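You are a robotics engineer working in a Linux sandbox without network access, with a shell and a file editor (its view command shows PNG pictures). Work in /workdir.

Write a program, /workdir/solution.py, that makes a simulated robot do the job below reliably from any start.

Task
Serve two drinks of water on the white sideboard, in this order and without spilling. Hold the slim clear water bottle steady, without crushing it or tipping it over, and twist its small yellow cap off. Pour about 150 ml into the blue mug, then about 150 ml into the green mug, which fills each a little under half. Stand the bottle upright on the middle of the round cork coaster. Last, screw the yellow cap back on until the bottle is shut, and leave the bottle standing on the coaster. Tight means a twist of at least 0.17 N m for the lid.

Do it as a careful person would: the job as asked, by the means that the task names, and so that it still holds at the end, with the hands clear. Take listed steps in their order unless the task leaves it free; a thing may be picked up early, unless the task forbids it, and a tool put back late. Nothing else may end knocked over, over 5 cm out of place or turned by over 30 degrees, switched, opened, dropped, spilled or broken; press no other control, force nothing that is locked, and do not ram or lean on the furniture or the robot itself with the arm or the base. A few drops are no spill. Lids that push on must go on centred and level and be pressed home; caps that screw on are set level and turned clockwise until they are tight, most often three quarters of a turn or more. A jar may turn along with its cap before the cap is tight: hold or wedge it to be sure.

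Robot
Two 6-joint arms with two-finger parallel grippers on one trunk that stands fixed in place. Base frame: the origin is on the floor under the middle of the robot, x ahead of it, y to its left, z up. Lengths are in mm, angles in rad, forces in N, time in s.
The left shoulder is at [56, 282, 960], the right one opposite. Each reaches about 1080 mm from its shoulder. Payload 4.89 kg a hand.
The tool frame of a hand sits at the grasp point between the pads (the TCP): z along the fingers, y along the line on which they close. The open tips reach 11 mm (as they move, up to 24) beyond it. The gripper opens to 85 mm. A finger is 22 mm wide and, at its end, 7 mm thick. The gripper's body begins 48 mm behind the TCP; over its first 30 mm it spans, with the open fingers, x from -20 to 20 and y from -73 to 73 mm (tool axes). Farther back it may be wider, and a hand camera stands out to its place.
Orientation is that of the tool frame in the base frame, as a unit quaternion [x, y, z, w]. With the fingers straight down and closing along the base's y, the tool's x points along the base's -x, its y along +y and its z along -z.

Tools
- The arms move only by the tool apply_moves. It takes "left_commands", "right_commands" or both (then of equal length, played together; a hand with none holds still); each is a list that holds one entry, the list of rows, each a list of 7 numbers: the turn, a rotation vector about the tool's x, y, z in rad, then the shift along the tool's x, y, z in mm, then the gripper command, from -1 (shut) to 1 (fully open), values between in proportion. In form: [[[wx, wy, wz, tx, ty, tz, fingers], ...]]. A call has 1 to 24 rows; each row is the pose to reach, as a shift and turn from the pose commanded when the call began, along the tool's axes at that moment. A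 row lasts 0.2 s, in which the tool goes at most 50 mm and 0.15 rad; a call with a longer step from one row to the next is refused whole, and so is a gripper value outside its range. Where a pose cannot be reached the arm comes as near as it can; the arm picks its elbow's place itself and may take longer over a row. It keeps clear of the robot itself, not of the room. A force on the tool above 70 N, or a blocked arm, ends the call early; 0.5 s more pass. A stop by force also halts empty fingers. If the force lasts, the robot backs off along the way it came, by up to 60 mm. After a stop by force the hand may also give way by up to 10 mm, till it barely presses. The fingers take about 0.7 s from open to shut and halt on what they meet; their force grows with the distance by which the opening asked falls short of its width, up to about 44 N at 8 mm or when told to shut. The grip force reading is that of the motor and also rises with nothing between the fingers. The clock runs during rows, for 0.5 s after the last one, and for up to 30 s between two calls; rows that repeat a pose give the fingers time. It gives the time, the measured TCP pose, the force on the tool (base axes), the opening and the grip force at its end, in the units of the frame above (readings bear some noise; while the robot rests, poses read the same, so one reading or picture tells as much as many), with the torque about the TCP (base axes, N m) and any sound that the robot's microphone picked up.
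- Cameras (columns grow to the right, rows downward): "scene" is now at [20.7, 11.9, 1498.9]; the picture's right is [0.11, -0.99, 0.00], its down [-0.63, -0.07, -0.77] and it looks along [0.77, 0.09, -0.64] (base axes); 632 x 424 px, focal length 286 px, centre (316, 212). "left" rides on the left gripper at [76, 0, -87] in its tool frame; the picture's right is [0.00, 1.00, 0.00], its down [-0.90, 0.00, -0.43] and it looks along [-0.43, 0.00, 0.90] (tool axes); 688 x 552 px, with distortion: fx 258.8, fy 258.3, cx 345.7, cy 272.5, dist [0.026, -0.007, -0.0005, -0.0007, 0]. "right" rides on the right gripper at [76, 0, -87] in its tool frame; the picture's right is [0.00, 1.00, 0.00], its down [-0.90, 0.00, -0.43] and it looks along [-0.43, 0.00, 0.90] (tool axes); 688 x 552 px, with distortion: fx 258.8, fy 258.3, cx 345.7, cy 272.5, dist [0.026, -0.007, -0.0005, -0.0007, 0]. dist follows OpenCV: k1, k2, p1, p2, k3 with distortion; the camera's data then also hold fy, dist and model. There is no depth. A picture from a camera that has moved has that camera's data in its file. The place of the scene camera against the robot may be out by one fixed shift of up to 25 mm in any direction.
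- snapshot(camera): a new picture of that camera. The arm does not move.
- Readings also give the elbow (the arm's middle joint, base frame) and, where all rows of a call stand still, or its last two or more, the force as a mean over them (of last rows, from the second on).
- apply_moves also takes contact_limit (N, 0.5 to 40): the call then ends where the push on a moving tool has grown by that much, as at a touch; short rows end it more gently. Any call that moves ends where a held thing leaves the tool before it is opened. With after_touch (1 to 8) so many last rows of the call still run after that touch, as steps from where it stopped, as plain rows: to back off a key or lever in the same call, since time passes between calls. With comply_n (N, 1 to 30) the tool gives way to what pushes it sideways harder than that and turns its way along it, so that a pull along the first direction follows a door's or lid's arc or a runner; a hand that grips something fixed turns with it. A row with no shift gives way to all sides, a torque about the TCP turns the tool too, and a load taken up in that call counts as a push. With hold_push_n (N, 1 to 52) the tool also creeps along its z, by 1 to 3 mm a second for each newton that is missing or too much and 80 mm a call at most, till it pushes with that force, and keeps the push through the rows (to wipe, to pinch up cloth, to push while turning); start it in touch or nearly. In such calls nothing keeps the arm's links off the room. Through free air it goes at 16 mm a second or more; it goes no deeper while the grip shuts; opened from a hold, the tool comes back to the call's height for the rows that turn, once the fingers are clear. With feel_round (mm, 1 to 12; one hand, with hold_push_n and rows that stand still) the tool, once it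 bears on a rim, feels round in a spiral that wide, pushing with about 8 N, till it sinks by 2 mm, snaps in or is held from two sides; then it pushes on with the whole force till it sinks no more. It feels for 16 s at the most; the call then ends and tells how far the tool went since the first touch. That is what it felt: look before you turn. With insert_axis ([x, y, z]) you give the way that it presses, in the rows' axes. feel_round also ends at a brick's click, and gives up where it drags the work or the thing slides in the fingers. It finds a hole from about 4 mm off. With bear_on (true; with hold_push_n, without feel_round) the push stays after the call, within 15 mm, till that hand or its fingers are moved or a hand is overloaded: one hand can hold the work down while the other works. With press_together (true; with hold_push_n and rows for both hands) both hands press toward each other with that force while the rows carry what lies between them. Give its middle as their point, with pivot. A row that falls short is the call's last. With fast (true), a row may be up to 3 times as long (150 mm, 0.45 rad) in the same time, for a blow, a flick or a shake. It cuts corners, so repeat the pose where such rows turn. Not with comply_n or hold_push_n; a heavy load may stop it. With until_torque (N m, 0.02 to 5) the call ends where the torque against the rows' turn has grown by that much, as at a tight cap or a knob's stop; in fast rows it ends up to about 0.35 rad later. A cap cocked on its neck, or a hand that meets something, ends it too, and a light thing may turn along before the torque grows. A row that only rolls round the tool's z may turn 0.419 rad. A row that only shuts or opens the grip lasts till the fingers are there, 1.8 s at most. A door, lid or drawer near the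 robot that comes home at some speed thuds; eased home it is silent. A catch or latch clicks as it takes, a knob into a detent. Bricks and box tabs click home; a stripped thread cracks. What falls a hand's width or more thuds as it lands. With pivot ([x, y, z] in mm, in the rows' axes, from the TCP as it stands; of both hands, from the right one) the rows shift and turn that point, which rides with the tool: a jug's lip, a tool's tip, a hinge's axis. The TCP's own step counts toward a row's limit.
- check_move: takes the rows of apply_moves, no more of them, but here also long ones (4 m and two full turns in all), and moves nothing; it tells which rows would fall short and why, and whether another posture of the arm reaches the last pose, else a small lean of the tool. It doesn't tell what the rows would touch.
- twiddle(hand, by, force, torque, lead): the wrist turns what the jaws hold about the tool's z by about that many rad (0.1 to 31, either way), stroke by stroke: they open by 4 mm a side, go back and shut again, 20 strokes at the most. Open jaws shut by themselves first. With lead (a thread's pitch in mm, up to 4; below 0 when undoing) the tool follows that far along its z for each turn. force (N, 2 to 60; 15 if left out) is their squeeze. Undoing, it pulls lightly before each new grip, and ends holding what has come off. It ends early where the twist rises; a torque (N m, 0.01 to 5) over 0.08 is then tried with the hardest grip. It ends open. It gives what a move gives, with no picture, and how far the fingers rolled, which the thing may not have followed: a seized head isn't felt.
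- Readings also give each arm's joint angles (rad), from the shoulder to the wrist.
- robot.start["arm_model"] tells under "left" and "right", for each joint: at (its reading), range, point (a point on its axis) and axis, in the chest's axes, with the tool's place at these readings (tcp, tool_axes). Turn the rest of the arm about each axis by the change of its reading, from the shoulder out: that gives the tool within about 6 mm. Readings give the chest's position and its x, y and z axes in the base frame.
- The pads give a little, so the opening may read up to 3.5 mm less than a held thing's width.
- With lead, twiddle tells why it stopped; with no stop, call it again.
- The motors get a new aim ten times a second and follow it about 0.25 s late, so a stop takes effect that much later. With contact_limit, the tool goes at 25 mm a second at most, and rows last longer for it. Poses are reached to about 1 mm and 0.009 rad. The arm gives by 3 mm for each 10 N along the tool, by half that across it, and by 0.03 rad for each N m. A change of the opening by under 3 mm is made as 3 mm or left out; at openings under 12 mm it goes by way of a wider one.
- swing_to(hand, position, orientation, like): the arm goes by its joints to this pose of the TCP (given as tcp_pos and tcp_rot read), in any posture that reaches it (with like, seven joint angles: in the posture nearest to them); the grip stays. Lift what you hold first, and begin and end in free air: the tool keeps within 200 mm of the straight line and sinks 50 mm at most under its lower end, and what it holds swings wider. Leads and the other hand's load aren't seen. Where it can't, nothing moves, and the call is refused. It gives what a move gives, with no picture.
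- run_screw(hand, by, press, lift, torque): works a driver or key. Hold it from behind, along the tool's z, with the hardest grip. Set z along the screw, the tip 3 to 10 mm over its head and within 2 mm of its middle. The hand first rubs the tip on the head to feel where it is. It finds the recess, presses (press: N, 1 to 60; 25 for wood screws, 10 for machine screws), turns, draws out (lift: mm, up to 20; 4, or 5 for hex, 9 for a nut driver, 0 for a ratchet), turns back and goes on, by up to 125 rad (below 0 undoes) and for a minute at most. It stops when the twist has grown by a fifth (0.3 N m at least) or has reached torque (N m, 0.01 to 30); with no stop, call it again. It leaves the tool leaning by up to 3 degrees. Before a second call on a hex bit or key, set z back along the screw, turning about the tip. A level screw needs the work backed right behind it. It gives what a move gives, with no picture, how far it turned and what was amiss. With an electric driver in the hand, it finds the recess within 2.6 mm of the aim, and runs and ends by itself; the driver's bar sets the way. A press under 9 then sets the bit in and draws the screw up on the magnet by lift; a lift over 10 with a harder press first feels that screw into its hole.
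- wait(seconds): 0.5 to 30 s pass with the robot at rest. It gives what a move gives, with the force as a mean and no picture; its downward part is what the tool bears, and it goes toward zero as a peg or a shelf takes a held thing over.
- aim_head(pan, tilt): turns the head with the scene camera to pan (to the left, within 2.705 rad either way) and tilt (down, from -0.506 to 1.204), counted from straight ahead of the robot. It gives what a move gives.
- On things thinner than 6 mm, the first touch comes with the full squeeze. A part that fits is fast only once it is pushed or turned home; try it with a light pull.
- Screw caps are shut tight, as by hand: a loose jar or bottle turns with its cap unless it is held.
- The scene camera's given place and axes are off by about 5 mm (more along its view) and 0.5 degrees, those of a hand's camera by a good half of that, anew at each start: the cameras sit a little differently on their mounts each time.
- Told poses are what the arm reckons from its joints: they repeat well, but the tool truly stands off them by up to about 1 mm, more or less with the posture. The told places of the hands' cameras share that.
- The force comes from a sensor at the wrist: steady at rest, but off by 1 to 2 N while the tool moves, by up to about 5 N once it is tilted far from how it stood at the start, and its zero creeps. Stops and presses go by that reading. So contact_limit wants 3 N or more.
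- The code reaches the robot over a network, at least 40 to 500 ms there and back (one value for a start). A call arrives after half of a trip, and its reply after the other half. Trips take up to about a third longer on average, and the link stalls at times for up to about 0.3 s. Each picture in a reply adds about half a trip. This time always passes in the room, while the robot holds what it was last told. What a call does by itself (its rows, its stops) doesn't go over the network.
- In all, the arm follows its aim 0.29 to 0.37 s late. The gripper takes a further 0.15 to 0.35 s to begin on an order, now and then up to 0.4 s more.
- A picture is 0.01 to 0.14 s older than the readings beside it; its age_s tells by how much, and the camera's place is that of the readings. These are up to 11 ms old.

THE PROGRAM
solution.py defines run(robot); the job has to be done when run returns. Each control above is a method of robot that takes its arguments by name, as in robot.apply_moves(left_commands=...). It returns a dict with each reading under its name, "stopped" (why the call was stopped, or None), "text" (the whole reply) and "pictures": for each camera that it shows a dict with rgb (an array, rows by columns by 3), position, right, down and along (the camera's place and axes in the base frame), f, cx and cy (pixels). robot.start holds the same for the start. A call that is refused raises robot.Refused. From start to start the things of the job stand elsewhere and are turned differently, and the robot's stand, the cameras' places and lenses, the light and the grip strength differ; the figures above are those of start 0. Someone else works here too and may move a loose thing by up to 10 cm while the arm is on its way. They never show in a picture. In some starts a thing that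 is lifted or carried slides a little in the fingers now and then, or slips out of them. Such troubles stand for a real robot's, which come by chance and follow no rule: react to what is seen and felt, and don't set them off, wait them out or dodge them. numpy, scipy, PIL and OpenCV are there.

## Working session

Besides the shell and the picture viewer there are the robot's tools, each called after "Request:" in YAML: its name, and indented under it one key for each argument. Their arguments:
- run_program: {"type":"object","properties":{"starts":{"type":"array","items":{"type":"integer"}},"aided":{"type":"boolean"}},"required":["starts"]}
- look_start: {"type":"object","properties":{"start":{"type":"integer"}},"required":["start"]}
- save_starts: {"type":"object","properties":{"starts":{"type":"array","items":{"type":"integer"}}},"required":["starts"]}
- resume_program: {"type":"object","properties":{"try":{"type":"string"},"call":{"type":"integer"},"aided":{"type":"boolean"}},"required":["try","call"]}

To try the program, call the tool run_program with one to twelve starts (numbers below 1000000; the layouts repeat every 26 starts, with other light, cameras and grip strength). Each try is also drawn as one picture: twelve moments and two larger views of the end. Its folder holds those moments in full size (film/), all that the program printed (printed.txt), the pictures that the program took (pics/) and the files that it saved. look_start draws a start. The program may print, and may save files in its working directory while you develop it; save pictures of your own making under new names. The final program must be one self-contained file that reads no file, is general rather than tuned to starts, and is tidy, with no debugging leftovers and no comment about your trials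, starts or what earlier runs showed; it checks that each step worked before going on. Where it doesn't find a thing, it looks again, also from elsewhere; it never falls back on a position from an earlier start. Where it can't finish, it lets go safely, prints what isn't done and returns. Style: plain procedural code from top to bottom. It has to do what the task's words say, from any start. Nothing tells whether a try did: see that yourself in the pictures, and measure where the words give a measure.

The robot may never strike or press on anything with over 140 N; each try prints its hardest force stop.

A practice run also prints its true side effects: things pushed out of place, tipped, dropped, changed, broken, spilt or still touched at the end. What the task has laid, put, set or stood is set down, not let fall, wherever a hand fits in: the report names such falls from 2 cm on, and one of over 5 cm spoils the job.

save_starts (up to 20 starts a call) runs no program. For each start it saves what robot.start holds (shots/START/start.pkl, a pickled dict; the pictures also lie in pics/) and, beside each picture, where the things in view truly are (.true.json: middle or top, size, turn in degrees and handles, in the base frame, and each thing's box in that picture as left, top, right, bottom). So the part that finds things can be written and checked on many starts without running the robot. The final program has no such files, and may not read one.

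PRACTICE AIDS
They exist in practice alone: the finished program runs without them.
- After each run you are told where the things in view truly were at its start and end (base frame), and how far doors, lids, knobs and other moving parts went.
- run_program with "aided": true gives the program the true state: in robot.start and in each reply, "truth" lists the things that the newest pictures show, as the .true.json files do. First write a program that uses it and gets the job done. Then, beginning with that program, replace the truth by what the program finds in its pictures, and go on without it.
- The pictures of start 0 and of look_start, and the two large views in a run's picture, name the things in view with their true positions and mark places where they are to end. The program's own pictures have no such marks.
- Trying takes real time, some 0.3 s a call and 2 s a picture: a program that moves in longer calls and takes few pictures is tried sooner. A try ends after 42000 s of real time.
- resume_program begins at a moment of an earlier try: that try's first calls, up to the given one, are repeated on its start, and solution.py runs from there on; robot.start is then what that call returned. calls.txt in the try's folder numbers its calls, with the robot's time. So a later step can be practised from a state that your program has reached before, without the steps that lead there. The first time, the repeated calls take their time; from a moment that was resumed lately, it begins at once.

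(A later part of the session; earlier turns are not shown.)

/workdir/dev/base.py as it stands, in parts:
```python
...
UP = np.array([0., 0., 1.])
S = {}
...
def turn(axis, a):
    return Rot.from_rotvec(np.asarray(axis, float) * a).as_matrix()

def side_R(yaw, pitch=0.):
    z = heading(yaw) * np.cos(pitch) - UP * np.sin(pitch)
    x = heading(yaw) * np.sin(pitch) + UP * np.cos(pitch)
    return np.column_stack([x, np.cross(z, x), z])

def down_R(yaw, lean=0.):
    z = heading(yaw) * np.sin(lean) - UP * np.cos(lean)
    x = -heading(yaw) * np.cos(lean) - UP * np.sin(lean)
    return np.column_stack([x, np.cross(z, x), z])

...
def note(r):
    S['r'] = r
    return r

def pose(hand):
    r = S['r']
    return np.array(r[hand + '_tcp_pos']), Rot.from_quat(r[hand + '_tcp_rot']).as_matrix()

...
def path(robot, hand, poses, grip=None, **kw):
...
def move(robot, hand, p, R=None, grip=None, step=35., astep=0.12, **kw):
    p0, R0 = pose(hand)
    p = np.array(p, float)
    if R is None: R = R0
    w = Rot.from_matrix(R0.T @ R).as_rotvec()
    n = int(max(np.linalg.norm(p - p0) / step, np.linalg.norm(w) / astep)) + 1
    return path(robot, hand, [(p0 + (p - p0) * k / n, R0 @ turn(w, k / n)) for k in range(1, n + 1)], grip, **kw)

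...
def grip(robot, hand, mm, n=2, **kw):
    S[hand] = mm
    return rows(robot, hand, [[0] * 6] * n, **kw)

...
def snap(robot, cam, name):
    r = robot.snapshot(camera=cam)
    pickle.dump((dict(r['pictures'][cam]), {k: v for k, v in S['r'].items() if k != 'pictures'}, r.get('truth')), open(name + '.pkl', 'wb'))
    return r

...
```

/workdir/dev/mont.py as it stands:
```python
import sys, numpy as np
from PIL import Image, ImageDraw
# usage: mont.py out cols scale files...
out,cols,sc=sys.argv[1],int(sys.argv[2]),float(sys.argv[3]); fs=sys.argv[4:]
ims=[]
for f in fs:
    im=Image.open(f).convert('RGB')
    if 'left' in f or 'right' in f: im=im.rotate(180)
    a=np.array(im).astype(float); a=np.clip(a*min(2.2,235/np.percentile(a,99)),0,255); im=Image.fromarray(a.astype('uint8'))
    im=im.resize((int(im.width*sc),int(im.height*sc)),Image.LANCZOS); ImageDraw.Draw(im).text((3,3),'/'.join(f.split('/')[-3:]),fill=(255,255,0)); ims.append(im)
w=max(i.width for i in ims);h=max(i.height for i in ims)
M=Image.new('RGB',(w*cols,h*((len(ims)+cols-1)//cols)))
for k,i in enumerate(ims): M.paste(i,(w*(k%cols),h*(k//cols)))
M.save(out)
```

View /tmp/m.png

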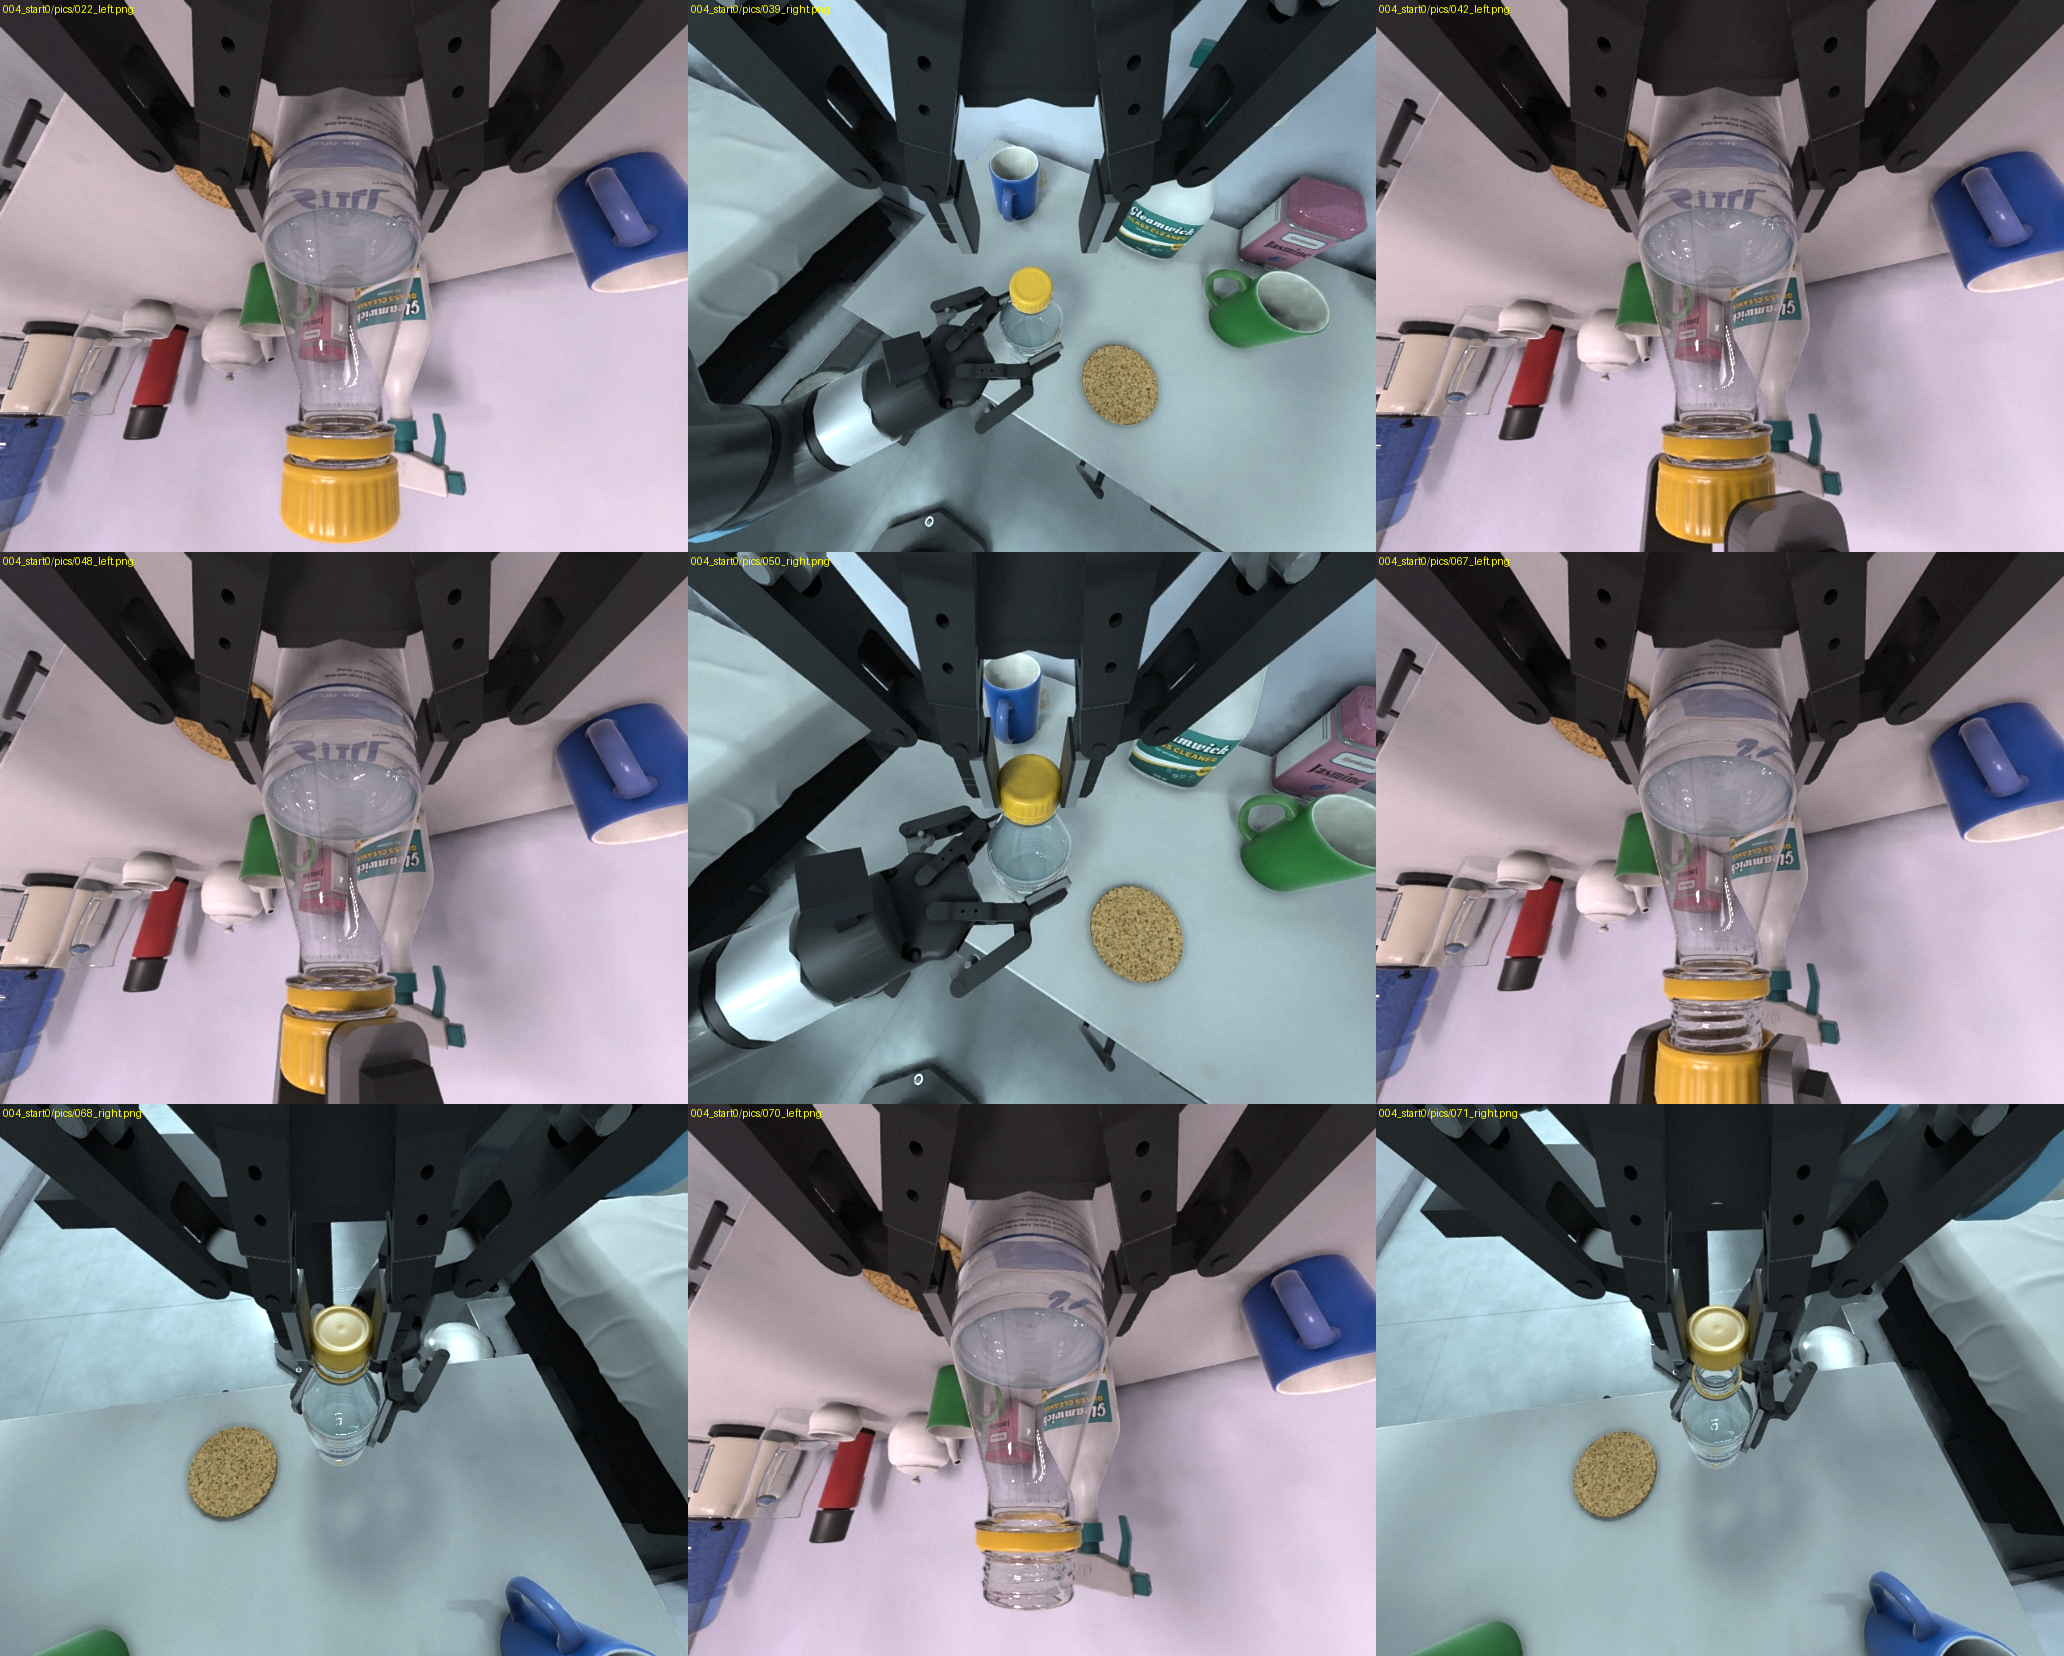

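```bash
cd /workdir; cat > dev/e3.py <<'E'
def run(robot):
    note(robot.start)
    for k in range(30):
        r=note(robot.wait(seconds=4)); print(r['t'],r['left_mean force'],r['right_mean force'])
E
cat dev/base.py dev/e3.py > solution.py
```

```text
(no output)
```

Request:
run_program:
  starts: [0,1,2,3]
  aided: true

```text
start 0: the program ran to its end; ended at 142 s after 30 calls; force stops 0; side effects: none; picture: runs/005_start0/film.png
truly, at the start (base frame, mm): still water bottle middle [723.0, 71.0, 928.0], turned 88.0 degrees; mug middle [912.0, 233.0, 869.0], turned -156.0 degrees; mug middle [925.0, -143.0, 869.0], turned 79.0 degrees; coaster middle [751.0, -55.0, 825.0], turned -15.0 degrees; lid middle [723.0, 71.0, 1032.0], turned 88.0 degrees
truly, at the end (base frame, mm): still water bottle middle [723.0, 71.0, 928.0], turned 88.0 degrees; mug middle [912.0, 233.0, 869.0], turned -156.0 degrees; mug middle [925.0, -143.0, 869.0], turned 79.0 degrees; coaster middle [751.0, -55.0, 825.0], turned -15.0 degrees; lid middle [723.0, 71.0, 1032.0], turned 88.0 degrees
4.7 [0.01, 0.01, 0.0] [0.02, 0.04, -0.02]
9.4 [0.03, 0.03, -0.02] [0.0, 0.09, -0.05]
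14.1 [0.03, 0.05, 0.03] [0.0, 0.07, -0.07]
18.9 [0.02, 0.06, 0.03] [0.01, 0.01, -0.06]
23.6 [0.06, 0.04, 0.0] [-0.02, 0.02, -0.07]
28.3 [0.06, 0.05, 0.0] [0.05, 0.03, -0.05]
33.1 [0.03, 0.07, -0.03] [0.05, 0.11, 0.03]
37.8 [0.01, 0.07, -0.04] [0.03, 0.18, 0.07]
42.5 [-0.03, 0.07, -0.04] [0.06, 0.19, 0.12]
47.3 [-0.04, 0.09, -0.03] [0.04, 0.23, 0.11]
52.1 [-0.06, 0.07, -0.05] [0.05, 0.26, 0.14]
56.8 [-0.08, 0.08, -0.03] [0.09, 0.24, 0.09]
61.6 [-0.11, 0.08, -0.03] [0.16, 0.25, 0.12]
66.3 [-0.1, 0.1, 0.0] [0.19, 0.29, 0.1]
71.0 [-0.11, 0.11, -0.01] [0.2, 0.26, 0.09]
75.8 [-0.1, 0.09, -0.01] [0.25, 0.26, 0.04]
80.5 [-0.1, 0.09, 0.01] [0.2, 0.3, 0.04]
85.2 [-0.13, 0.09, 0.0] [0.19, 0.38, 0.07]
90.0 [-0.14, 0.08, 0.01] [0.21, 0.36, 0.08]
94.7 [-0.13, 0.1, 0.01] [0.24, 0.39, 0.07]
99.5 [-0.12, 0.09, -0.01] [0.25, 0.44, 0.12]
104.2 [-0.09, 0.1, 0.0] [0.23, 0.42, 0.12]
109.1 [-0.11, 0.1, 0.01] [0.19, 0.41, 0.1]
113.8 [-0.13, 0.11, -0.01] [0.16, 0.42, 0.11]
118.5 [-0.12, 0.13, 0.0] [0.12, 0.49, 0.12]
123.3 [-0.11, 0.12, -0.01] [0.13, 0.57, 0.09]
128.0 [-0.1, 0.13, -0.01] [0.13, 0.62, 0.07]
132.7 [-0.11, 0.14, 0.0] [0.09, 0.65, 0.07]
137.5 [-0.12, 0.16, -0.01] [0.08, 0.61, 0.05]
142.2 [-0.11, 0.16, -0.02] [0.06, 0.64, 0.07]

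start 1: the program ran to its end; ended at 142 s after 30 calls; force stops 0; side effects: none; picture: runs/005_start1/film.png
truly, at the start (base frame, mm): still water bottle middle [603.0, 347.0, 931.0], turned 160.0 degrees; mug middle [639.0, 191.0, 872.0], turned 35.0 degrees; mug middle [818.0, 80.0, 872.0], turned -125.0 degrees; coaster middle [685.0, -148.0, 827.0], turned -13.0 degrees; lid middle [603.0, 347.0, 1034.0], turned 160.0 degrees
truly, at the end (base frame, mm): still water bottle middle [603.0, 347.0, 931.0], turned 160.0 degrees; mug middle [639.0, 191.0, 872.0], turned 35.0 degrees; mug middle [818.0, 80.0, 872.0], turned -125.0 degrees; coaster middle [685.0, -148.0, 827.0], turned -13.0 degrees; lid middle [603.0, 347.0, 1034.0], turned 160.0 degrees
4.7 [-0.05, 0.05, 0.0] [-0.02, 0.02, 0.02]
9.4 [-0.03, 0.07, -0.03] [-0.01, 0.0, 0.04]
14.2 [0.0, 0.0, -0.04] [0.01, -0.03, 0.03]
18.9 [0.03, -0.04, -0.04] [0.0, -0.04, 0.0]
23.6 [0.08, 0.02, -0.01] [-0.04, -0.04, 0.05]
28.4 [0.13, 0.04, 0.04] [-0.05, -0.04, 0.0]
33.1 [0.13, 0.07, 0.11] [-0.05, -0.03, -0.03]
37.9 [0.15, 0.1, 0.08] [-0.07, -0.05, -0.01]
42.6 [0.22, 0.11, 0.04] [-0.05, -0.04, 0.0]
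47.3 [0.24, 0.13, 0.0] [-0.04, -0.02, -0.01]
52.1 [0.28, 0.14, 0.07] [-0.06, -0.07, -0.02]
56.8 [0.31, 0.14, 0.1] [-0.08, -0.05, -0.04]
61.5 [0.24, 0.17, 0.11] [-0.09, -0.03, -0.05]
66.3 [0.19, 0.17, 0.2] [-0.12, -0.05, -0.02]
71.0 [0.21, 0.15, 0.22] [-0.12, -0.07, -0.02]
75.8 [0.17, 0.12, 0.26] [-0.09, -0.1, -0.04]
80.5 [0.16, 0.14, 0.27] [-0.07, -0.09, -0.04]
85.2 [0.17, 0.12, 0.24] [-0.06, -0.1, -0.03]
90.0 [0.08, 0.14, 0.22] [-0.06, -0.07, 0.0]
94.7 [0.04, 0.14, 0.22] [-0.07, -0.06, -0.01]
99.5 [0.04, 0.12, 0.23] [-0.06, -0.02, -0.02]
104.2 [0.08, 0.14, 0.21] [-0.03, -0.03, -0.04]
109.0 [0.08, 0.11, 0.21] [-0.06, -0.1, -0.06]
113.7 [0.12, 0.14, 0.25] [-0.07, -0.07, -0.03]
118.5 [0.12, 0.16, 0.26] [-0.06, -0.07, -0.03]
123.2 [0.12, 0.19, 0.24] [-0.07, -0.06, 0.01]
127.9 [0.13, 0.23, 0.25] [-0.03, -0.11, 0.02]
132.7 [0.13, 0.21, 0.2] [-0.03, -0.13, -0.01]
137.4 [0.09, 0.19, 0.2] [-0.02, -0.14, -0.04]
142.2 [0.1, 0.17, 0.2] [0.0, -0.13, -0.05]

start 2: the program ran to its end; ended at 139 s after 30 calls; force stops 0; side effects: none; picture: runs/005_start2/film.png
truly, at the start (base frame, mm): still water bottle middle [903.0, 265.0, 926.0], turned -147.0 degrees; mug middle [1020.0, 174.0, 867.0], turned -68.0 degrees; mug middle [771.0, -20.0, 867.0], turned -31.0 degrees; coaster middle [839.0, -270.0, 822.0], turned -100.0 degrees
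truly, at the end (base frame, mm): still water bottle middle [903.0, 265.0, 926.0], turned -147.0 degrees; mug middle [1020.0, 174.0, 867.0], turned -68.0 degrees; mug middle [771.0, -20.0, 867.0], turned -31.0 degrees; coaster middle [839.0, -270.0, 822.0], turned -100.0 degrees
4.6 [0.0, 0.01, 0.03] [-0.05, 0.01, -0.05]
9.2 [-0.01, 0.02, 0.03] [-0.08, 0.02, 0.03]
13.9 [0.0, 0.03, 0.08] [-0.06, 0.06, 0.07]
18.5 [0.02, 0.01, 0.06] [0.0, 0.1, 0.11]
23.1 [0.04, 0.05, 0.06] [0.01, 0.06, 0.08]
27.7 [0.06, 0.01, 0.09] [-0.04, 0.07, 0.05]
32.4 [-0.04, 0.03, 0.11] [-0.08, 0.01, 0.09]
37.0 [-0.06, 0.04, 0.12] [-0.13, 0.01, 0.08]
41.6 [-0.06, 0.04, 0.16] [-0.12, 0.02, 0.11]
46.2 [-0.12, 0.02, 0.12] [-0.1, 0.0, 0.12]
50.8 [-0.16, -0.02, 0.08] [-0.09, 0.04, 0.11]
55.4 [-0.11, -0.02, 0.09] [-0.1, 0.05, 0.13]
60.1 [-0.12, -0.04, 0.07] [-0.12, 0.07, 0.11]
64.7 [-0.08, -0.07, 0.06] [-0.06, 0.07, 0.13]
69.3 [-0.07, -0.05, 0.1] [-0.06, 0.03, 0.13]
73.9 [-0.06, 0.01, 0.1] [-0.09, 0.01, 0.13]
78.5 [-0.09, 0.0, 0.09] [-0.14, -0.01, 0.13]
83.2 [-0.04, 0.0, 0.12] [-0.15, -0.05, 0.11]
87.8 [-0.08, 0.0, 0.07] [-0.1, -0.05, 0.14]
92.4 [-0.08, 0.05, 0.08] [0.0, -0.08, 0.09]
97.0 [0.04, 0.02, 0.09] [-0.05, -0.06, 0.07]
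101.7 [-0.04, -0.01, 0.09] [-0.04, -0.04, 0.1]
106.3 [-0.06, 0.0, 0.06] [0.0, -0.02, 0.16]
110.9 [-0.06, 0.01, 0.08] [-0.02, 0.0, 0.14]
115.5 [-0.11, 0.03, 0.12] [-0.07, 0.0, 0.17]
120.2 [-0.1, 0.05, 0.13] [-0.14, 0.01, 0.12]
124.8 [-0.12, 0.06, 0.12] [-0.11, 0.03, 0.11]
129.4 [-0.09, 0.06, 0.12] [-0.05, 0.03, 0.07]
134.0 [-0.13, 0.07, 0.08] [-0.05, 0.02, 0.12]
138.6 [-0.17, 0.06, 0.13] [-0.06, -0.02, 0.17]

start 3: the program ran to its end; ended at 139 s after 30 calls; force stops 0; side effects: none; picture: runs/005_start3/film.png
truly, at the start (base frame, mm): still water bottle middle [801.0, 274.0, 919.0], turned -3.0 degrees; mug middle [900.0, 113.0, 860.0], turned 110.0 degrees; mug middle [781.0, -152.0, 860.0], turned -69.0 degrees; coaster middle [670.0, -291.0, 815.0], turned -107.0 degrees; lid middle [801.0, 274.0, 1022.0], turned -3.0 degrees
truly, at the end (base frame, mm): still water bottle middle [801.0, 274.0, 919.0], turned -3.0 degrees; mug middle [900.0, 113.0, 860.0], turned 110.0 degrees; mug middle [781.0, -152.0, 860.0], turned -69.0 degrees; coaster middle [670.0, -291.0, 815.0], turned -107.0 degrees; lid middle [801.0, 274.0, 1022.0], turned -3.0 degrees
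4.6 [-0.03, 0.02, 0.06] [-0.07, 0.03, 0.07]
9.3 [-0.03, 0.02, 0.06] [-0.04, 0.02, 0.06]
13.9 [-0.01, 0.12, 0.05] [0.02, 0.03, 0.06]
18.5 [-0.02, 0.13, 0.01] [0.05, 0.02, 0.08]
23.1 [-0.01, 0.15, -0.02] [0.04, 0.04, 0.11]
27.8 [0.02, 0.1, 0.04] [0.05, 0.05, 0.1]
32.4 [0.04, 0.1, 0.04] [0.03, 0.05, 0.12]
37.1 [0.04, 0.13, 0.03] [0.03, 0.06, 0.15]
41.7 [0.07, 0.15, 0.08] [0.01, 0.06, 0.17]
46.3 [0.05, 0.17, 0.11] [0.02, 0.04, 0.16]
51.0 [0.0, 0.17, 0.14] [0.02, 0.02, 0.15]
55.6 [-0.01, 0.17, 0.15] [0.02, 0.0, 0.15]
60.2 [0.0, 0.15, 0.16] [0.04, 0.02, 0.15]
64.9 [-0.06, 0.13, 0.12] [0.0, 0.05, 0.18]
69.5 [-0.08, 0.08, 0.12] [-0.03, 0.02, 0.18]
74.1 [-0.16, 0.07, 0.08] [-0.08, 0.01, 0.17]
78.8 [-0.13, 0.09, 0.02] [-0.1, 0.0, 0.15]
83.4 [-0.16, 0.15, -0.06] [-0.1, -0.03, 0.13]
88.0 [-0.19, 0.17, -0.08] [-0.07, -0.03, 0.08]
92.7 [-0.22, 0.17, -0.12] [-0.06, -0.04, 0.04]
97.3 [-0.23, 0.19, -0.19] [-0.08, -0.03, 0.01]
101.9 [-0.24, 0.21, -0.22] [-0.15, -0.03, 0.02]
106.5 [-0.29, 0.24, -0.29] [-0.16, -0.03, 0.02]
111.2 [-0.28, 0.24, -0.29] [-0.15, -0.02, 0.03]
115.8 [-0.29, 0.25, -0.28] [-0.16, -0.02, 0.04]
120.5 [-0.3, 0.29, -0.29] [-0.19, -0.06, 0.01]
125.1 [-0.31, 0.26, -0.35] [-0.19, -0.09, 0.02]
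129.7 [-0.35, 0.22, -0.37] [-0.18, -0.08, 0.05]
134.4 [-0.33, 0.28, -0.38] [-0.15, -0.04, 0.05]
139.0 [-0.33, 0.35, -0.37] [-0.19, 0.0, 0.02]
```

```bash
cd /workdir; python3 - <<'E'
import re,glob,numpy as np
import cv2
im=np.full((900,1400,3),255,'uint8')
for j,d in enumerate(sorted(glob.glob('runs/*'))[-4:]):
    a=np.array([[float(x) for x in re.findall(r'-?\d+\.\d+',l)] for l in open(d+'/printed.txt') if l[0].isdigit()])
    x0,y0=700*(j%2),225+450*(j//2)
    for g in (-1,-.5,0,.5,1): cv2.line(im,(x0,int(y0-g*150)),(x0+680,int(y0-g*150)),(200,200,200))
    for k in range(6):
        cv2.polylines(im,[np.c_[x0+a[:,0]*4.5,y0-a[:,1+k]*150].astype('int32')],False,[(0,0,255),(0,160,0),(255,0,0)][k%3],1+k//3)
cv2.imwrite('/tmp/m.png',im)
E
```

```text
(no output)
```

View /tmp/m.png

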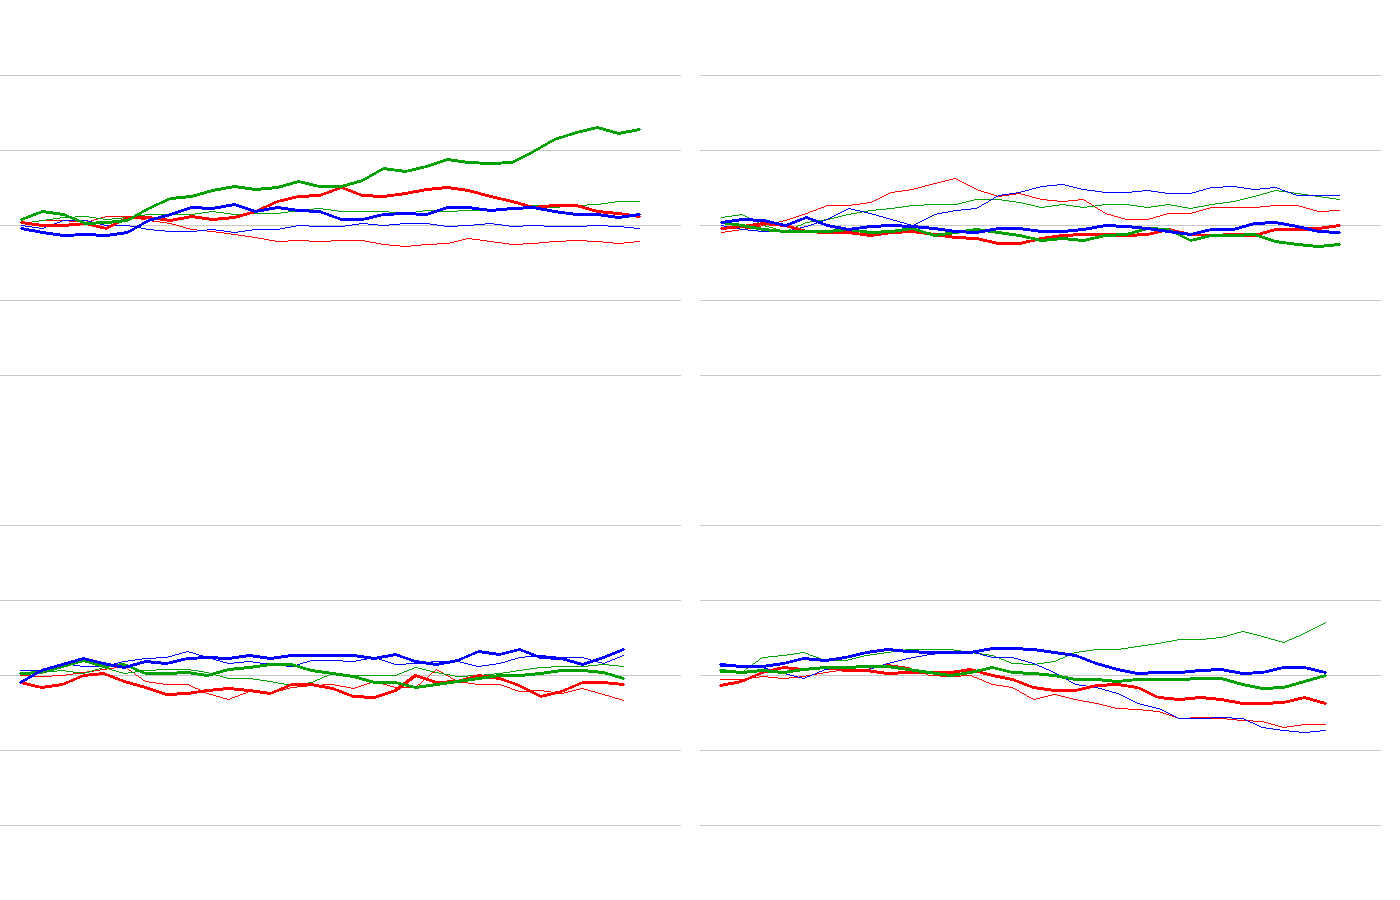

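```bash
cd /workdir; cat runs/004_start0/calls.txt | tr '\n' ';' ; cat > dev/e4.py <<'E'
def run(robot):
    note(robot.start)
    S['right']=26
    for w in (57,54,51,48,45,42,39,0):
        grip(robot,'left',w,3); r=S['r']; print(w,r['left_finger_gap'],r['left_grip_force'],r['stopped'],[k for k in r if 'sound' in k or 'hear' in k])
        if w in (54,48,42,0): snap(robot,'left','c%d'%w)
    grip(robot,'left',85,3); snap(robot,'left','c85')
E
cat dev/base.py dev/e4.py > solution.py
```

```text
1 3.6 s swing_to;2 6.5 s apply_moves;3 8.9 s apply_moves;4 10.0 s apply_moves;5 11.2 s wait;6 12.4 s wait;7 14.2 s wait;8 15.9 s wait;9 18.6 s wait;10 21.4 s wait;11 26.1 s wait;12 30.9 s wait;13 32.8 s apply_moves;14 34.7 s apply_moves;15 36.2 s apply_moves;16 37.7 s apply_moves;17 38.0 s snapshot;18 39.8 s apply_moves;19 41.0 s wait;20 42.3 s wait;21 44.0 s wait;22 45.7 s wait;23 48.4 s wait;24 51.3 s wait;25 56.0 s wait;26 60.8 s wait;27 64.0 s apply_moves;28 66.9 s apply_moves;29 67.2 s snapshot;30 69.2 s apply_moves;31 70.3 s apply_moves;32 70.5 s snapshot;33 72.5 s apply_moves;34 74.5 s apply_moves;35 76.0 s apply_moves;36 77.5 s apply_moves;37 77.8 s snapshot;38 78.2 s snapshot;39 79.4 s apply_moves;40 80.5 s apply_moves;41 81.6 s apply_moves;42 83.4 s apply_moves;43 84.6 s apply_moves;44 85.7 s apply_moves;45 86.8 s apply_moves;46 87.9 s apply_moves;47 89.0 s apply_moves;48 90.1 s apply_moves;49 91.2 s apply_moves;50 92.3 s apply_moves;51 111.1 s twiddle;52 111.3 s snapshot;53 111.7 s snapshot;54 114.1 s apply_moves;55 114.3 s snapshot;56 114.7 s snapshot;
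```

Request:
resume_program:
  try: "004_start0"
  call: 56
  aided: true

```text
start 0: the program ran to its end; ended at 135 s after 14 calls; force stops 0; side effects: water broken; water/cap is still touched; picture: runs/006_start0/film.png
truly, at the start (base frame, mm): still water bottle middle [723.0, 71.0, 928.0], turned 88.0 degrees; mug middle [912.0, 233.0, 869.0], turned -156.0 degrees; mug middle [925.0, -143.0, 869.0], turned 79.0 degrees; coaster middle [751.0, -55.0, 825.0], turned -15.0 degrees; lid middle [723.0, 71.0, 1032.0], turned 88.0 degrees
truly, at the end (base frame, mm): still water bottle middle [726.0, 71.0, 928.0], turned 117.0 degrees; mug middle [912.0, 233.0, 869.0], turned -156.0 degrees; mug middle [925.0, -143.0, 869.0], turned 79.0 degrees; coaster middle [751.0, -55.0, 825.0], turned -15.0 degrees; lid middle [724.0, 72.0, 1061.0], turned 49.0 degrees; spray bottle trigger middle [979.0, 48.0, 1047.0], turned to -0.0 degrees (shut 0.0, open 20.0); spray bottle middle [982.0, 11.0, 957.0], turned -85.0 degrees; lid middle [1077.0, -161.0, 929.0], turned -80.0 degrees; tea tin middle [1077.0, -161.0, 878.0], turned -80.0 degrees
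truly, parts that move: spray bottle trigger turns from 0 (shut) to 20 (open) degrees: -0 at the start, -0 to -0 on the way, -0 at the end
57 58.9 10.6 None []
54 57.8 16.1 None []
51 55.1 19.2 None []
48 52.8 24.6 None ['heard']
45 49.8 22.4 None []
42 47.1 27.0 None []
39 45.6 26.5 None []
0 43.7 35.1 None []
```

```bash
cd /workdir; cat > dev/e5.py <<'E'
def run(robot):
    note(robot.start)
    S['right']=26
    grip(robot,'left',57,3)
    move(robot,'right',[700,0,1150],down_R(1.6))
    move(robot,'right',[650,-200,1150],down_R(0.6))
    mug=np.array([912,233,822.]); yaw=-0.1
    R0=side_R(yaw); d=R0[:,1]
    def pp(th):
        R=R0@turn([0,0,1],th)
        lip=np.array([213-114,11,0.])
        low=(213*np.cos(th)+21*np.sin(th))
        h=max(95+20,low+15)
        back=12+np.clip(np.radians(55)-th,0,9)*60
        return mug+UP*h-d*back-R@lip,R
    p,_=pose('left'); move(robot,'left',p+UP*30)
    move(robot,'left',[740,330,990],R0)
    move(robot,'left',*pp(0))
    move(robot,'right',[740,130,1030],down_R(0.45,1.0))
    def w(tag):
        r=note(robot.wait(seconds=0.5)); R=pose('left')[1]
        t=[x for x in r['truth'] if 'water' in x['name']]
        print(tag,r['t'],round(np.degrees(np.arccos(R[2,0])),2),r['left_mean force'],r['left_torque'],r['left_finger_gap'],r['left_grip_force'],t and t[0]['tilt'],r.get('heard',''))
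    w(0); a=0
    snap(robot,'right','p0')
    for b in [20,40,50,55,60,62,64,66,68,70,71,72,73,74,75,76,77,78,79,80,81,82,83,84,85,86,87]:
        r=path(robot,'left',[pp(np.radians(x)) for x in np.linspace(a,b,int((b-a)/4)+2)[1:]]); a=b
        print('   ',r['t'],r['left_wrist_force'],r.get('heard',''),r['stopped'] or '')
        w(b); w(b)
        if b in (60,72,76,80,84): snap(robot,'right','p%d'%b)
        if b in (60,80): snap(robot,'left','q%d'%b)
    for k in range(5): w(a)
    for b in [85,80,75,70,65,60,50,40,20,0]:
        path(robot,'left',[pp(np.radians(x)) for x in np.linspace(a,b,int((a-b)/4)+2)[1:]]); a=b
        w(b)
    snap(robot,'left','q0')
    move(robot,'right',[860,190,1100],down_R(0.45,0.4)); snap(robot,'right','pm'); print(S['r']['truth'])
E
cat dev/base.py dev/e5.py > solution.py
```

```text
(no output)
```

Request:
resume_program:
  try: "004_start0"
  call: 56
  aided: true

```text
start 0: the program ran to its end; ended at 273 s after 125 calls; force stops 0; side effects: water is still touched; water/cap is still touched; picture: runs/007_start0/film.png
truly, at the start (base frame, mm): still water bottle middle [723.0, 71.0, 928.0], turned 88.0 degrees; mug middle [912.0, 233.0, 869.0], turned -156.0 degrees; mug middle [925.0, -143.0, 869.0], turned 79.0 degrees; coaster middle [751.0, -55.0, 825.0], turned -15.0 degrees; lid middle [723.0, 71.0, 1032.0], turned 88.0 degrees
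truly, at the end (base frame, mm): still water bottle middle [922.0, 313.0, 942.0], turned 140.0 degrees; mug middle [912.0, 233.0, 869.0], turned -156.0 degrees; mug middle [925.0, -143.0, 869.0], turned 79.0 degrees; coaster middle [751.0, -55.0, 825.0], turned -15.0 degrees; lid middle [844.0, 182.0, 1071.0], turned -99.0 degrees; spray bottle trigger middle [979.0, 48.0, 1047.0], turned to -0.0 degrees (shut 0.0, open 20.0); spray bottle middle [982.0, 11.0, 957.0], turned -85.0 degrees; lid middle [1077.0, -161.0, 929.0], turned -80.0 degrees
truly, parts that move: spray bottle trigger turns from 0 (shut) to 20 (open) degrees: -0 at the start, -0 to -0 on the way, -0 at the end
4 86 
    233.7 [1.6, -2.1, -4.1]  
87 235.0 87.19 [1.64, -2.02, -3.96] [-0.13, -0.23, 0.22] 59.3 11.3 87 
87 236.2 87.19 [1.66, -1.99, -3.88] [-0.13, -0.24, 0.24] 59.3 10.5 87 
87 237.4 87.19 [1.65, -2.0, -3.83] [-0.13, -0.23, 0.21] 59.3 10.9 87 
87 238.7 87.19 [1.64, -1.99, -3.77] [-0.12, -0.19, 0.24] 59.3 10.7 87 
87 239.9 87.19 [1.62, -1.99, -3.74] [-0.13, -0.21, 0.24] 59.3 11.2 87 
87 241.1 87.19 [1.63, -1.99, -3.72] [-0.13, -0.22, 0.22] 59.3 10.7 87 
87 242.5 87.19 [1.67, -1.97, -3.69] [-0.13, -0.19, 0.21] 58.9 10.5 87 
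85 244.8 84.95 [1.52, -1.95, -3.24] [-0.12, -0.13, 0.24] 58.9 10.9 85 
80 247.4 79.84 [1.86, -1.92, -2.61] [-0.13, -0.03, 0.25] 58.9 10.5 80 
75 249.9 74.98 [1.62, -1.73, -2.77] [-0.13, -0.12, 0.24] 58.9 11.0 75 
70 252.5 69.92 [1.64, -1.87, -3.01] [-0.15, -0.12, 0.22] 58.9 11.0 70 
65 255.0 64.98 [1.66, -1.94, -3.17] [-0.16, -0.18, 0.21] 58.9 10.9 65 
60 257.6 60.2 [1.74, -1.72, -3.19] [-0.16, -0.12, 0.18] 58.9 10.8 60 
50 260.3 49.9 [1.56, -2.09, -3.43] [-0.15, -0.14, 0.24] 58.9 11.0 50 
40 263.1 40.08 [1.7, -2.08, -3.08] [-0.13, -0.14, 0.28] 58.9 10.3 40 
20 266.4 20.06 [1.77, -1.69, -2.98] [-0.09, -0.1, 0.2] 58.9 10.5 20 
0 269.8 0.08 [1.48, -1.55, -2.99] [-0.04, -0.14, 0.17] 58.9 10.4 0 
[{'name': 'still water bottle', 'centre': [922.0, 313.0, 942.0], 'size': [64.0, 64.0, 213.0], 'yaw': 140.0, 'tilt': 0, 'foot_top_z': [836.0, 1049.0]}, {'name': 'mug', 'centre': [912.0, 233.0, 869.0], 'size': [116.0, 78.0, 95.0], 'yaw': -156.0, 'tilt': 0, 'foot_top_z': [822.0, 917.0], 'handles': [[863.0, 211.0, 877.0]]}, {'name': 'mug', 'centre': [925.0, -143.0, 869.0], 'size': [116.0, 78.0, 95.0], 'yaw': 79.0, 'tilt': 0, 'foot_top_z': [822.0, 917.0], 'handles': [[936.0, -90.0, 877.0]]}, {'name': 'coaster', 'centre': [751.0, -55.0, 825.0], 'size': [100.0, 100.0, 6.0], 'yaw': -15.0, 'tilt': 0, 'foot_top_z': [822.0, 828.0]}, {'name': 'lid', 'centre': [844.0, 181.0, 1071.0], 'size': [32.0, 32.0, 13.0], 'yaw': -99.0, 'tilt': 30, 'foot_top_z': [1054.0, 1088.0]}, {'name': 'spray bottle trigger', 'centre': [979.0, 48.0, 1047.0], 'handles': [[978.0, 55.0, 1042.0]], 'moves': 'turns', 'axis': [-1.0, -0.08, 0.0], 'pivot': [979.0, 44.0, 1070.0], 'now': -0.0, 'shut_open': [0.0, 20.0]}, {'name': 'spray bottle', 'centre': [982.0, 11.0, 957.0], 'size': [111.0, 58.0, 270.0], 'yaw': -85.0, 'tilt': 0,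 'foot_top_z': [822.0, 1092.0]}, {'name': 'lid', 'centre': [1077.0, -161.0, 929.0], 'size': [82.0, 82.0, 18.0], 'yaw': -80.0, 'tilt': 0, 'foot_top_z': [920.0, 938.0]}]
```

```bash
cd /workdir; D=$(ls -d runs/* | tail -1); cat $D/printed.txt | cut -c1-200; python3 dev/mont.py /tmp/m.png 4 0.75 $(ls $D/pics/*.png | tail -10)
```

```text
0 133.1 0.24 [1.45, -1.98, -4.72] [-0.05, -0.1, 0.26] 58.9 10.6 0 
    135.5 [1.5, -2.5, -4.8]  
20 136.7 19.73 [1.53, -2.43, -4.94] [-0.1, -0.16, 0.3] 58.9 10.6 20 
20 138.0 19.73 [1.53, -2.44, -4.96] [-0.1, -0.16, 0.29] 58.9 10.2 20 
    140.1 [1.8, -2.1, -4.8]  
40 141.4 40.19 [1.89, -2.07, -4.91] [-0.15, -0.14, 0.27] 59.3 10.6 40 
40 142.6 40.19 [1.89, -2.1, -4.92] [-0.14, -0.08, 0.28] 59.3 10.6 40 
    144.1 [1.8, -1.9, -4.8]  
50 145.4 49.89 [1.68, -1.91, -4.67] [-0.15, -0.1, 0.24] 59.3 11.5 50 
50 146.6 49.89 [1.68, -1.91, -4.63] [-0.15, -0.1, 0.23] 59.3 11.0 50 
    147.9 [1.8, -1.6, -4.5]  
55 149.2 55.06 [1.98, -1.88, -4.45] [-0.16, -0.06, 0.24] 59.3 11.4 55 
55 150.4 55.06 [1.97, -1.85, -4.44] [-0.16, -0.07, 0.24] 59.3 11.4 55 
    151.7 [1.6, -2.0, -4.5]  
60 152.9 59.94 [1.58, -2.22, -4.53] [-0.17, -0.08, 0.3] 59.3 11.2 60 
60 154.2 60.05 [1.61, -2.22, -4.51] [-0.18, -0.09, 0.32] 59.3 11.8 60 
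    156.0 [1.8, -2.2, -5.0]  
62 157.3 62.07 [1.94, -2.22, -4.68] [-0.17, -0.1, 0.27] 59.3 11.2 62 
62 158.6 62.07 [1.94, -2.2, -4.67] [-0.17, -0.08, 0.25] 59.3 11.0 62 
    159.7 [1.7, -2.1, -4.5]  
64 160.9 63.97 [1.6, -1.89, -4.66] [-0.17, -0.06, 0.2] 59.3 11.2 64 
64 162.2 63.97 [1.62, -1.89, -4.65] [-0.17, -0.09, 0.21] 59.3 11.4 64 
    163.3 [1.7, -2.4, -4.8]  
66 164.5 66.15 [1.59, -2.12, -4.54] [-0.18, -0.04, 0.27] 59.3 11.2 66 
66 165.8 66.15 [1.47, -2.12, -4.51] [-0.18, -0.1, 0.28] 59.3 11.3 66 
    166.9 [1.7, -2.0, -4.5]  
68 168.1 67.81 [1.74, -1.93, -4.47] [-0.19, -0.07, 0.25] 59.3 11.0 68 
68 169.4 67.81 [1.73, -1.92, -4.48] [-0.18, -0.05, 0.25] 59.3 11.5 68 
    170.5 [2.0, -1.9, -5.0]  
70 171.7 70.12 [1.75, -2.12, -4.98] [-0.2, -0.15, 0.29] 59.3 11.3 70 
70 172.9 70.12 [1.78, -2.09, -4.98] [-0.18, -0.1, 0.28] 59.3 12.0 70 
    174.1 [1.6, -1.9, -5.1]  
71 175.3 70.92 [1.59, -2.06, -5.04] [-0.19, -0.14, 0.29] 59.3 11.4 71 
71 176.6 70.92 [1.55, -2.05, -5.04] [-0.19, -0.15, 0.25] 59.3 11.7 71 
    177.7 [1.7, -2.3, -4.9]  
72 178.9 72.25 [1.61, -2.12, -5.19] [-0.19, -0.15, 0.24] 59.3 11.3 72 
72 180.1 72.25 [1.57, -2.14, -5.21] [-0.19, -0.2, 0.27] 59.3 11.7 72 
    181.6 [1.5, -2.2, -5.0]  
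73 182.8 72.49 [1.67, -2.3, -5.13] [-0.2, -0.14, 0.31] 59.3 11.3 72 
73 184.1 72.49 [1.66, -2.33, -5.13] [-0.2, -0.18, 0.24] 59.3 11.6 72 
    185.2 [1.5, -2.0, -5.1]  
74 186.4 74.34 [1.53, -2.04, -5.04] [-0.19, -0.1, 0.26] 59.3 12.1 74 
74 187.7 74.34 [1.53, -2.06, -5.03] [-0.2, -0.13, 0.28] 59.3 11.4 74 
    189.0 [2.4, -2.3, -5.1]  
75 190.2 74.99 [2.19, -2.21, -4.92] [-0.19, -0.11, 0.27] 59.3 12.3 75 
75 191.5 74.99 [2.22, -2.22, -4.92] [-0.18, -0.09, 0.29] 59.3 11.4 75 
    192.6 [2.0, -2.2, -4.7]  
76 193.8 75.68 [1.93, -2.14, -4.99] [-0.19, -0.14, 0.28] 59.3 11.8 76 
76 195.1 75.68 [1.92, -2.14, -5.0] [-0.18, -0.11, 0.28] 59.3 12.0 76 
    196.6 [1.8, -2.2, -5.0]  
77 197.8 77.12 [1.46, -2.09, -4.92] [-0.18, -0.12, 0.28] 59.3 11.5 77 
77 199.0 77.12 [1.45, -2.08, -4.91] [-0.19, -0.15, 0.24] 59.3 11.6 77 
    200.2 [1.3, -2.2, -5.2]  
78 201.4 78.22 [1.66, -2.28, -5.01] [-0.19, -0.13, 0.26] 59.3 11.5 78 
78 202.6 78.22 [1.64, -2.31, -5.01] [-0.19, -0.14, 0.3] 59.3 11.4 78 
    203.9 [1.8, -2.1, -5.1]  
79 205.1 78.85 [1.61, -1.99, -5.1] [-0.19, -0.21, 0.25] 59.3 11.5 79 
79 206.4 78.85 [1.61, -1.96, -5.11] [-0.19, -0.22, 0.23] 59.3 11.5 79 
    207.5 [1.7, -1.9, -4.8]  
80 208.7 79.89 [1.64, -2.09, -4.65] [-0.17, -0.13, 0.29] 59.3 12.2 80 
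80 209.9 80.01 [1.63, -2.12, -4.63] [-0.17, -0.09, 0.25] 59.3 10.9 80 
    211.8 [1.6, -1.9, -4.7]  
81 213.0 80.99 [1.76, -2.11, -4.48] [-0.17, -0.09, 0.25] 59.3 11.1 81 
81 214.2 80.99 [1.72, -2.12, -4.43] [-0.18, -0.1, 0.21] 59.3 11.4 81 
    215.3 [1.6, -2.1, -4.7]  
82 216.6 81.79 [1.59, -1.94, -4.61] [-0.17, -0.16, 0.22] 59.3 11.5 82 
82 217.8 81.79 [1.59, -1.93, -4.58] [-0.17, -0.15, 0.22] 59.3 11.7 82 
    218.9 [1.8, -1.9, -4.7]  
83 220.2 83.11 [1.86, -2.0, -4.54] [-0.16, -0.19, 0.23] 59.3 11.3 83 
83 221.4 83.11 [1.85, -1.99, -4.47] [-0.16, -0.19, 0.24] 59.3 11.2 83 
    222.5 [1.8, -2.2, -4.2]  
84 223.8 84.27 [1.92, -2.24, -4.07] [-0.14, -0.17, 0.25] 59.3 11.1 84 
84 225.0 84.27 [1.88, -2.2, -3.97] [-0.14, -0.11, 0.25] 59.3 11.2 84 
    226.5 [1.9, -2.0, -4.3]  
85 227.7 84.78 [1.73, -1.94, -4.1] [-0.15, -0.19, 0.24] 59.3 10.8 85 
85 228.9 84.78 [1.74, -1.93, -4.05] [-0.14, -0.2, 0.2] 59.3 11.4 85 
    230.1 [1.3, -1.7, -4.0]  
86 231.4 86.15 [1.47, -1.81, -3.96] [-0.14, -0.14, 0.22] 59.3 11.0 86 
86 232.6 86.15 [1.51, -1.84, -3.9] [-0.14, -0.25, 0.23] 59.3 11.4 86 
    233.7 [1.6, -2.1, -4.1]  
87 235.0 87.19 [1.64, -2.02, -3.96] [-0.13, -0.23, 0.22] 59.3 11.3 87 
87 236.2 87.19 [1.66, -1.99, -3.88] [-0.13, -0.24, 0.24] 59.3 10.5 87 
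87 237.4 87.19 [1.65, -2.0, -3.83] [-0.13, -0.23, 0.21] 59.3 10.9 87 
87 238.7 87.19 [1.64, -1.99, -3.77] [-0.12, -0.19, 0.24] 59.3 10.7 87 
87 239.9 87.19 [1.62, -1.99, -3.74] [-0.13, -0.21, 0.24] 59.3 11.2 87 
87 241.1 87.19 [1.63, -1.99, -3.72] [-0.13, -0.22, 0.22] 59.3 10.7 87 
87 242.5 87.19 [1.67, -1.97, -3.69] [-0.13, -0.19, 0.21] 58.9 10.5 87 
85 244.8 84.95 [1.52, -1.95, -3.24] [-0.12, -0.13, 0.24] 58.9 10.9 85 
80 247.4 79.84 [1.86, -1.92, -2.61] [-0.13, -0.03, 0.25] 58.9 10.5 80 
75 249.9 74.98 [1.62, -1.73, -2.77] [-0.13, -0.12, 0.24] 58.9 11.0 75 
70 252.5 69.92 [1.64, -1.87, -3.01] [-0.15, -0.12, 0.22] 58.9 11.0 70 
65 255.0 64.98 [1.66, -1.94, -3.17] [-0.16, -0.18, 0.21] 58.9 10.9 65 
60 257.6 60.2 [1.74, -1.72, -3.19] [-0.16, -0.12, 0.18] 58.9 10.8 60 
50 260.3 49.9 [1.56, -2.09, -3.43] [-0.15, -0.14, 0.24] 58.9 11.0 50 
40 263.1 40.08 [1.7, -2.08, -3.08] [-0.13, -0.14, 0.28] 58.9 10.3 40 
20 266.4 20.06 [1.77, -1.69, -2.98] [-0.09, -0.1, 0.2] 58.9 10.5 20 
0 269.8 0.08 [1.48, -1.55, -2.99] [-0.04, -0.14, 0.17] 58.9 10.4 0 
[{'name': 'still water bottle', 'centre': [922.0, 313.0, 942.0], 'size': [64.0, 64.0, 213.0], 'yaw': 140.0, 'tilt': 0, 'foot_top_z': [836.0, 1049.0]}, {'name': 'mug', 'centre': [912.0, 233.0, 869.0], 
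```

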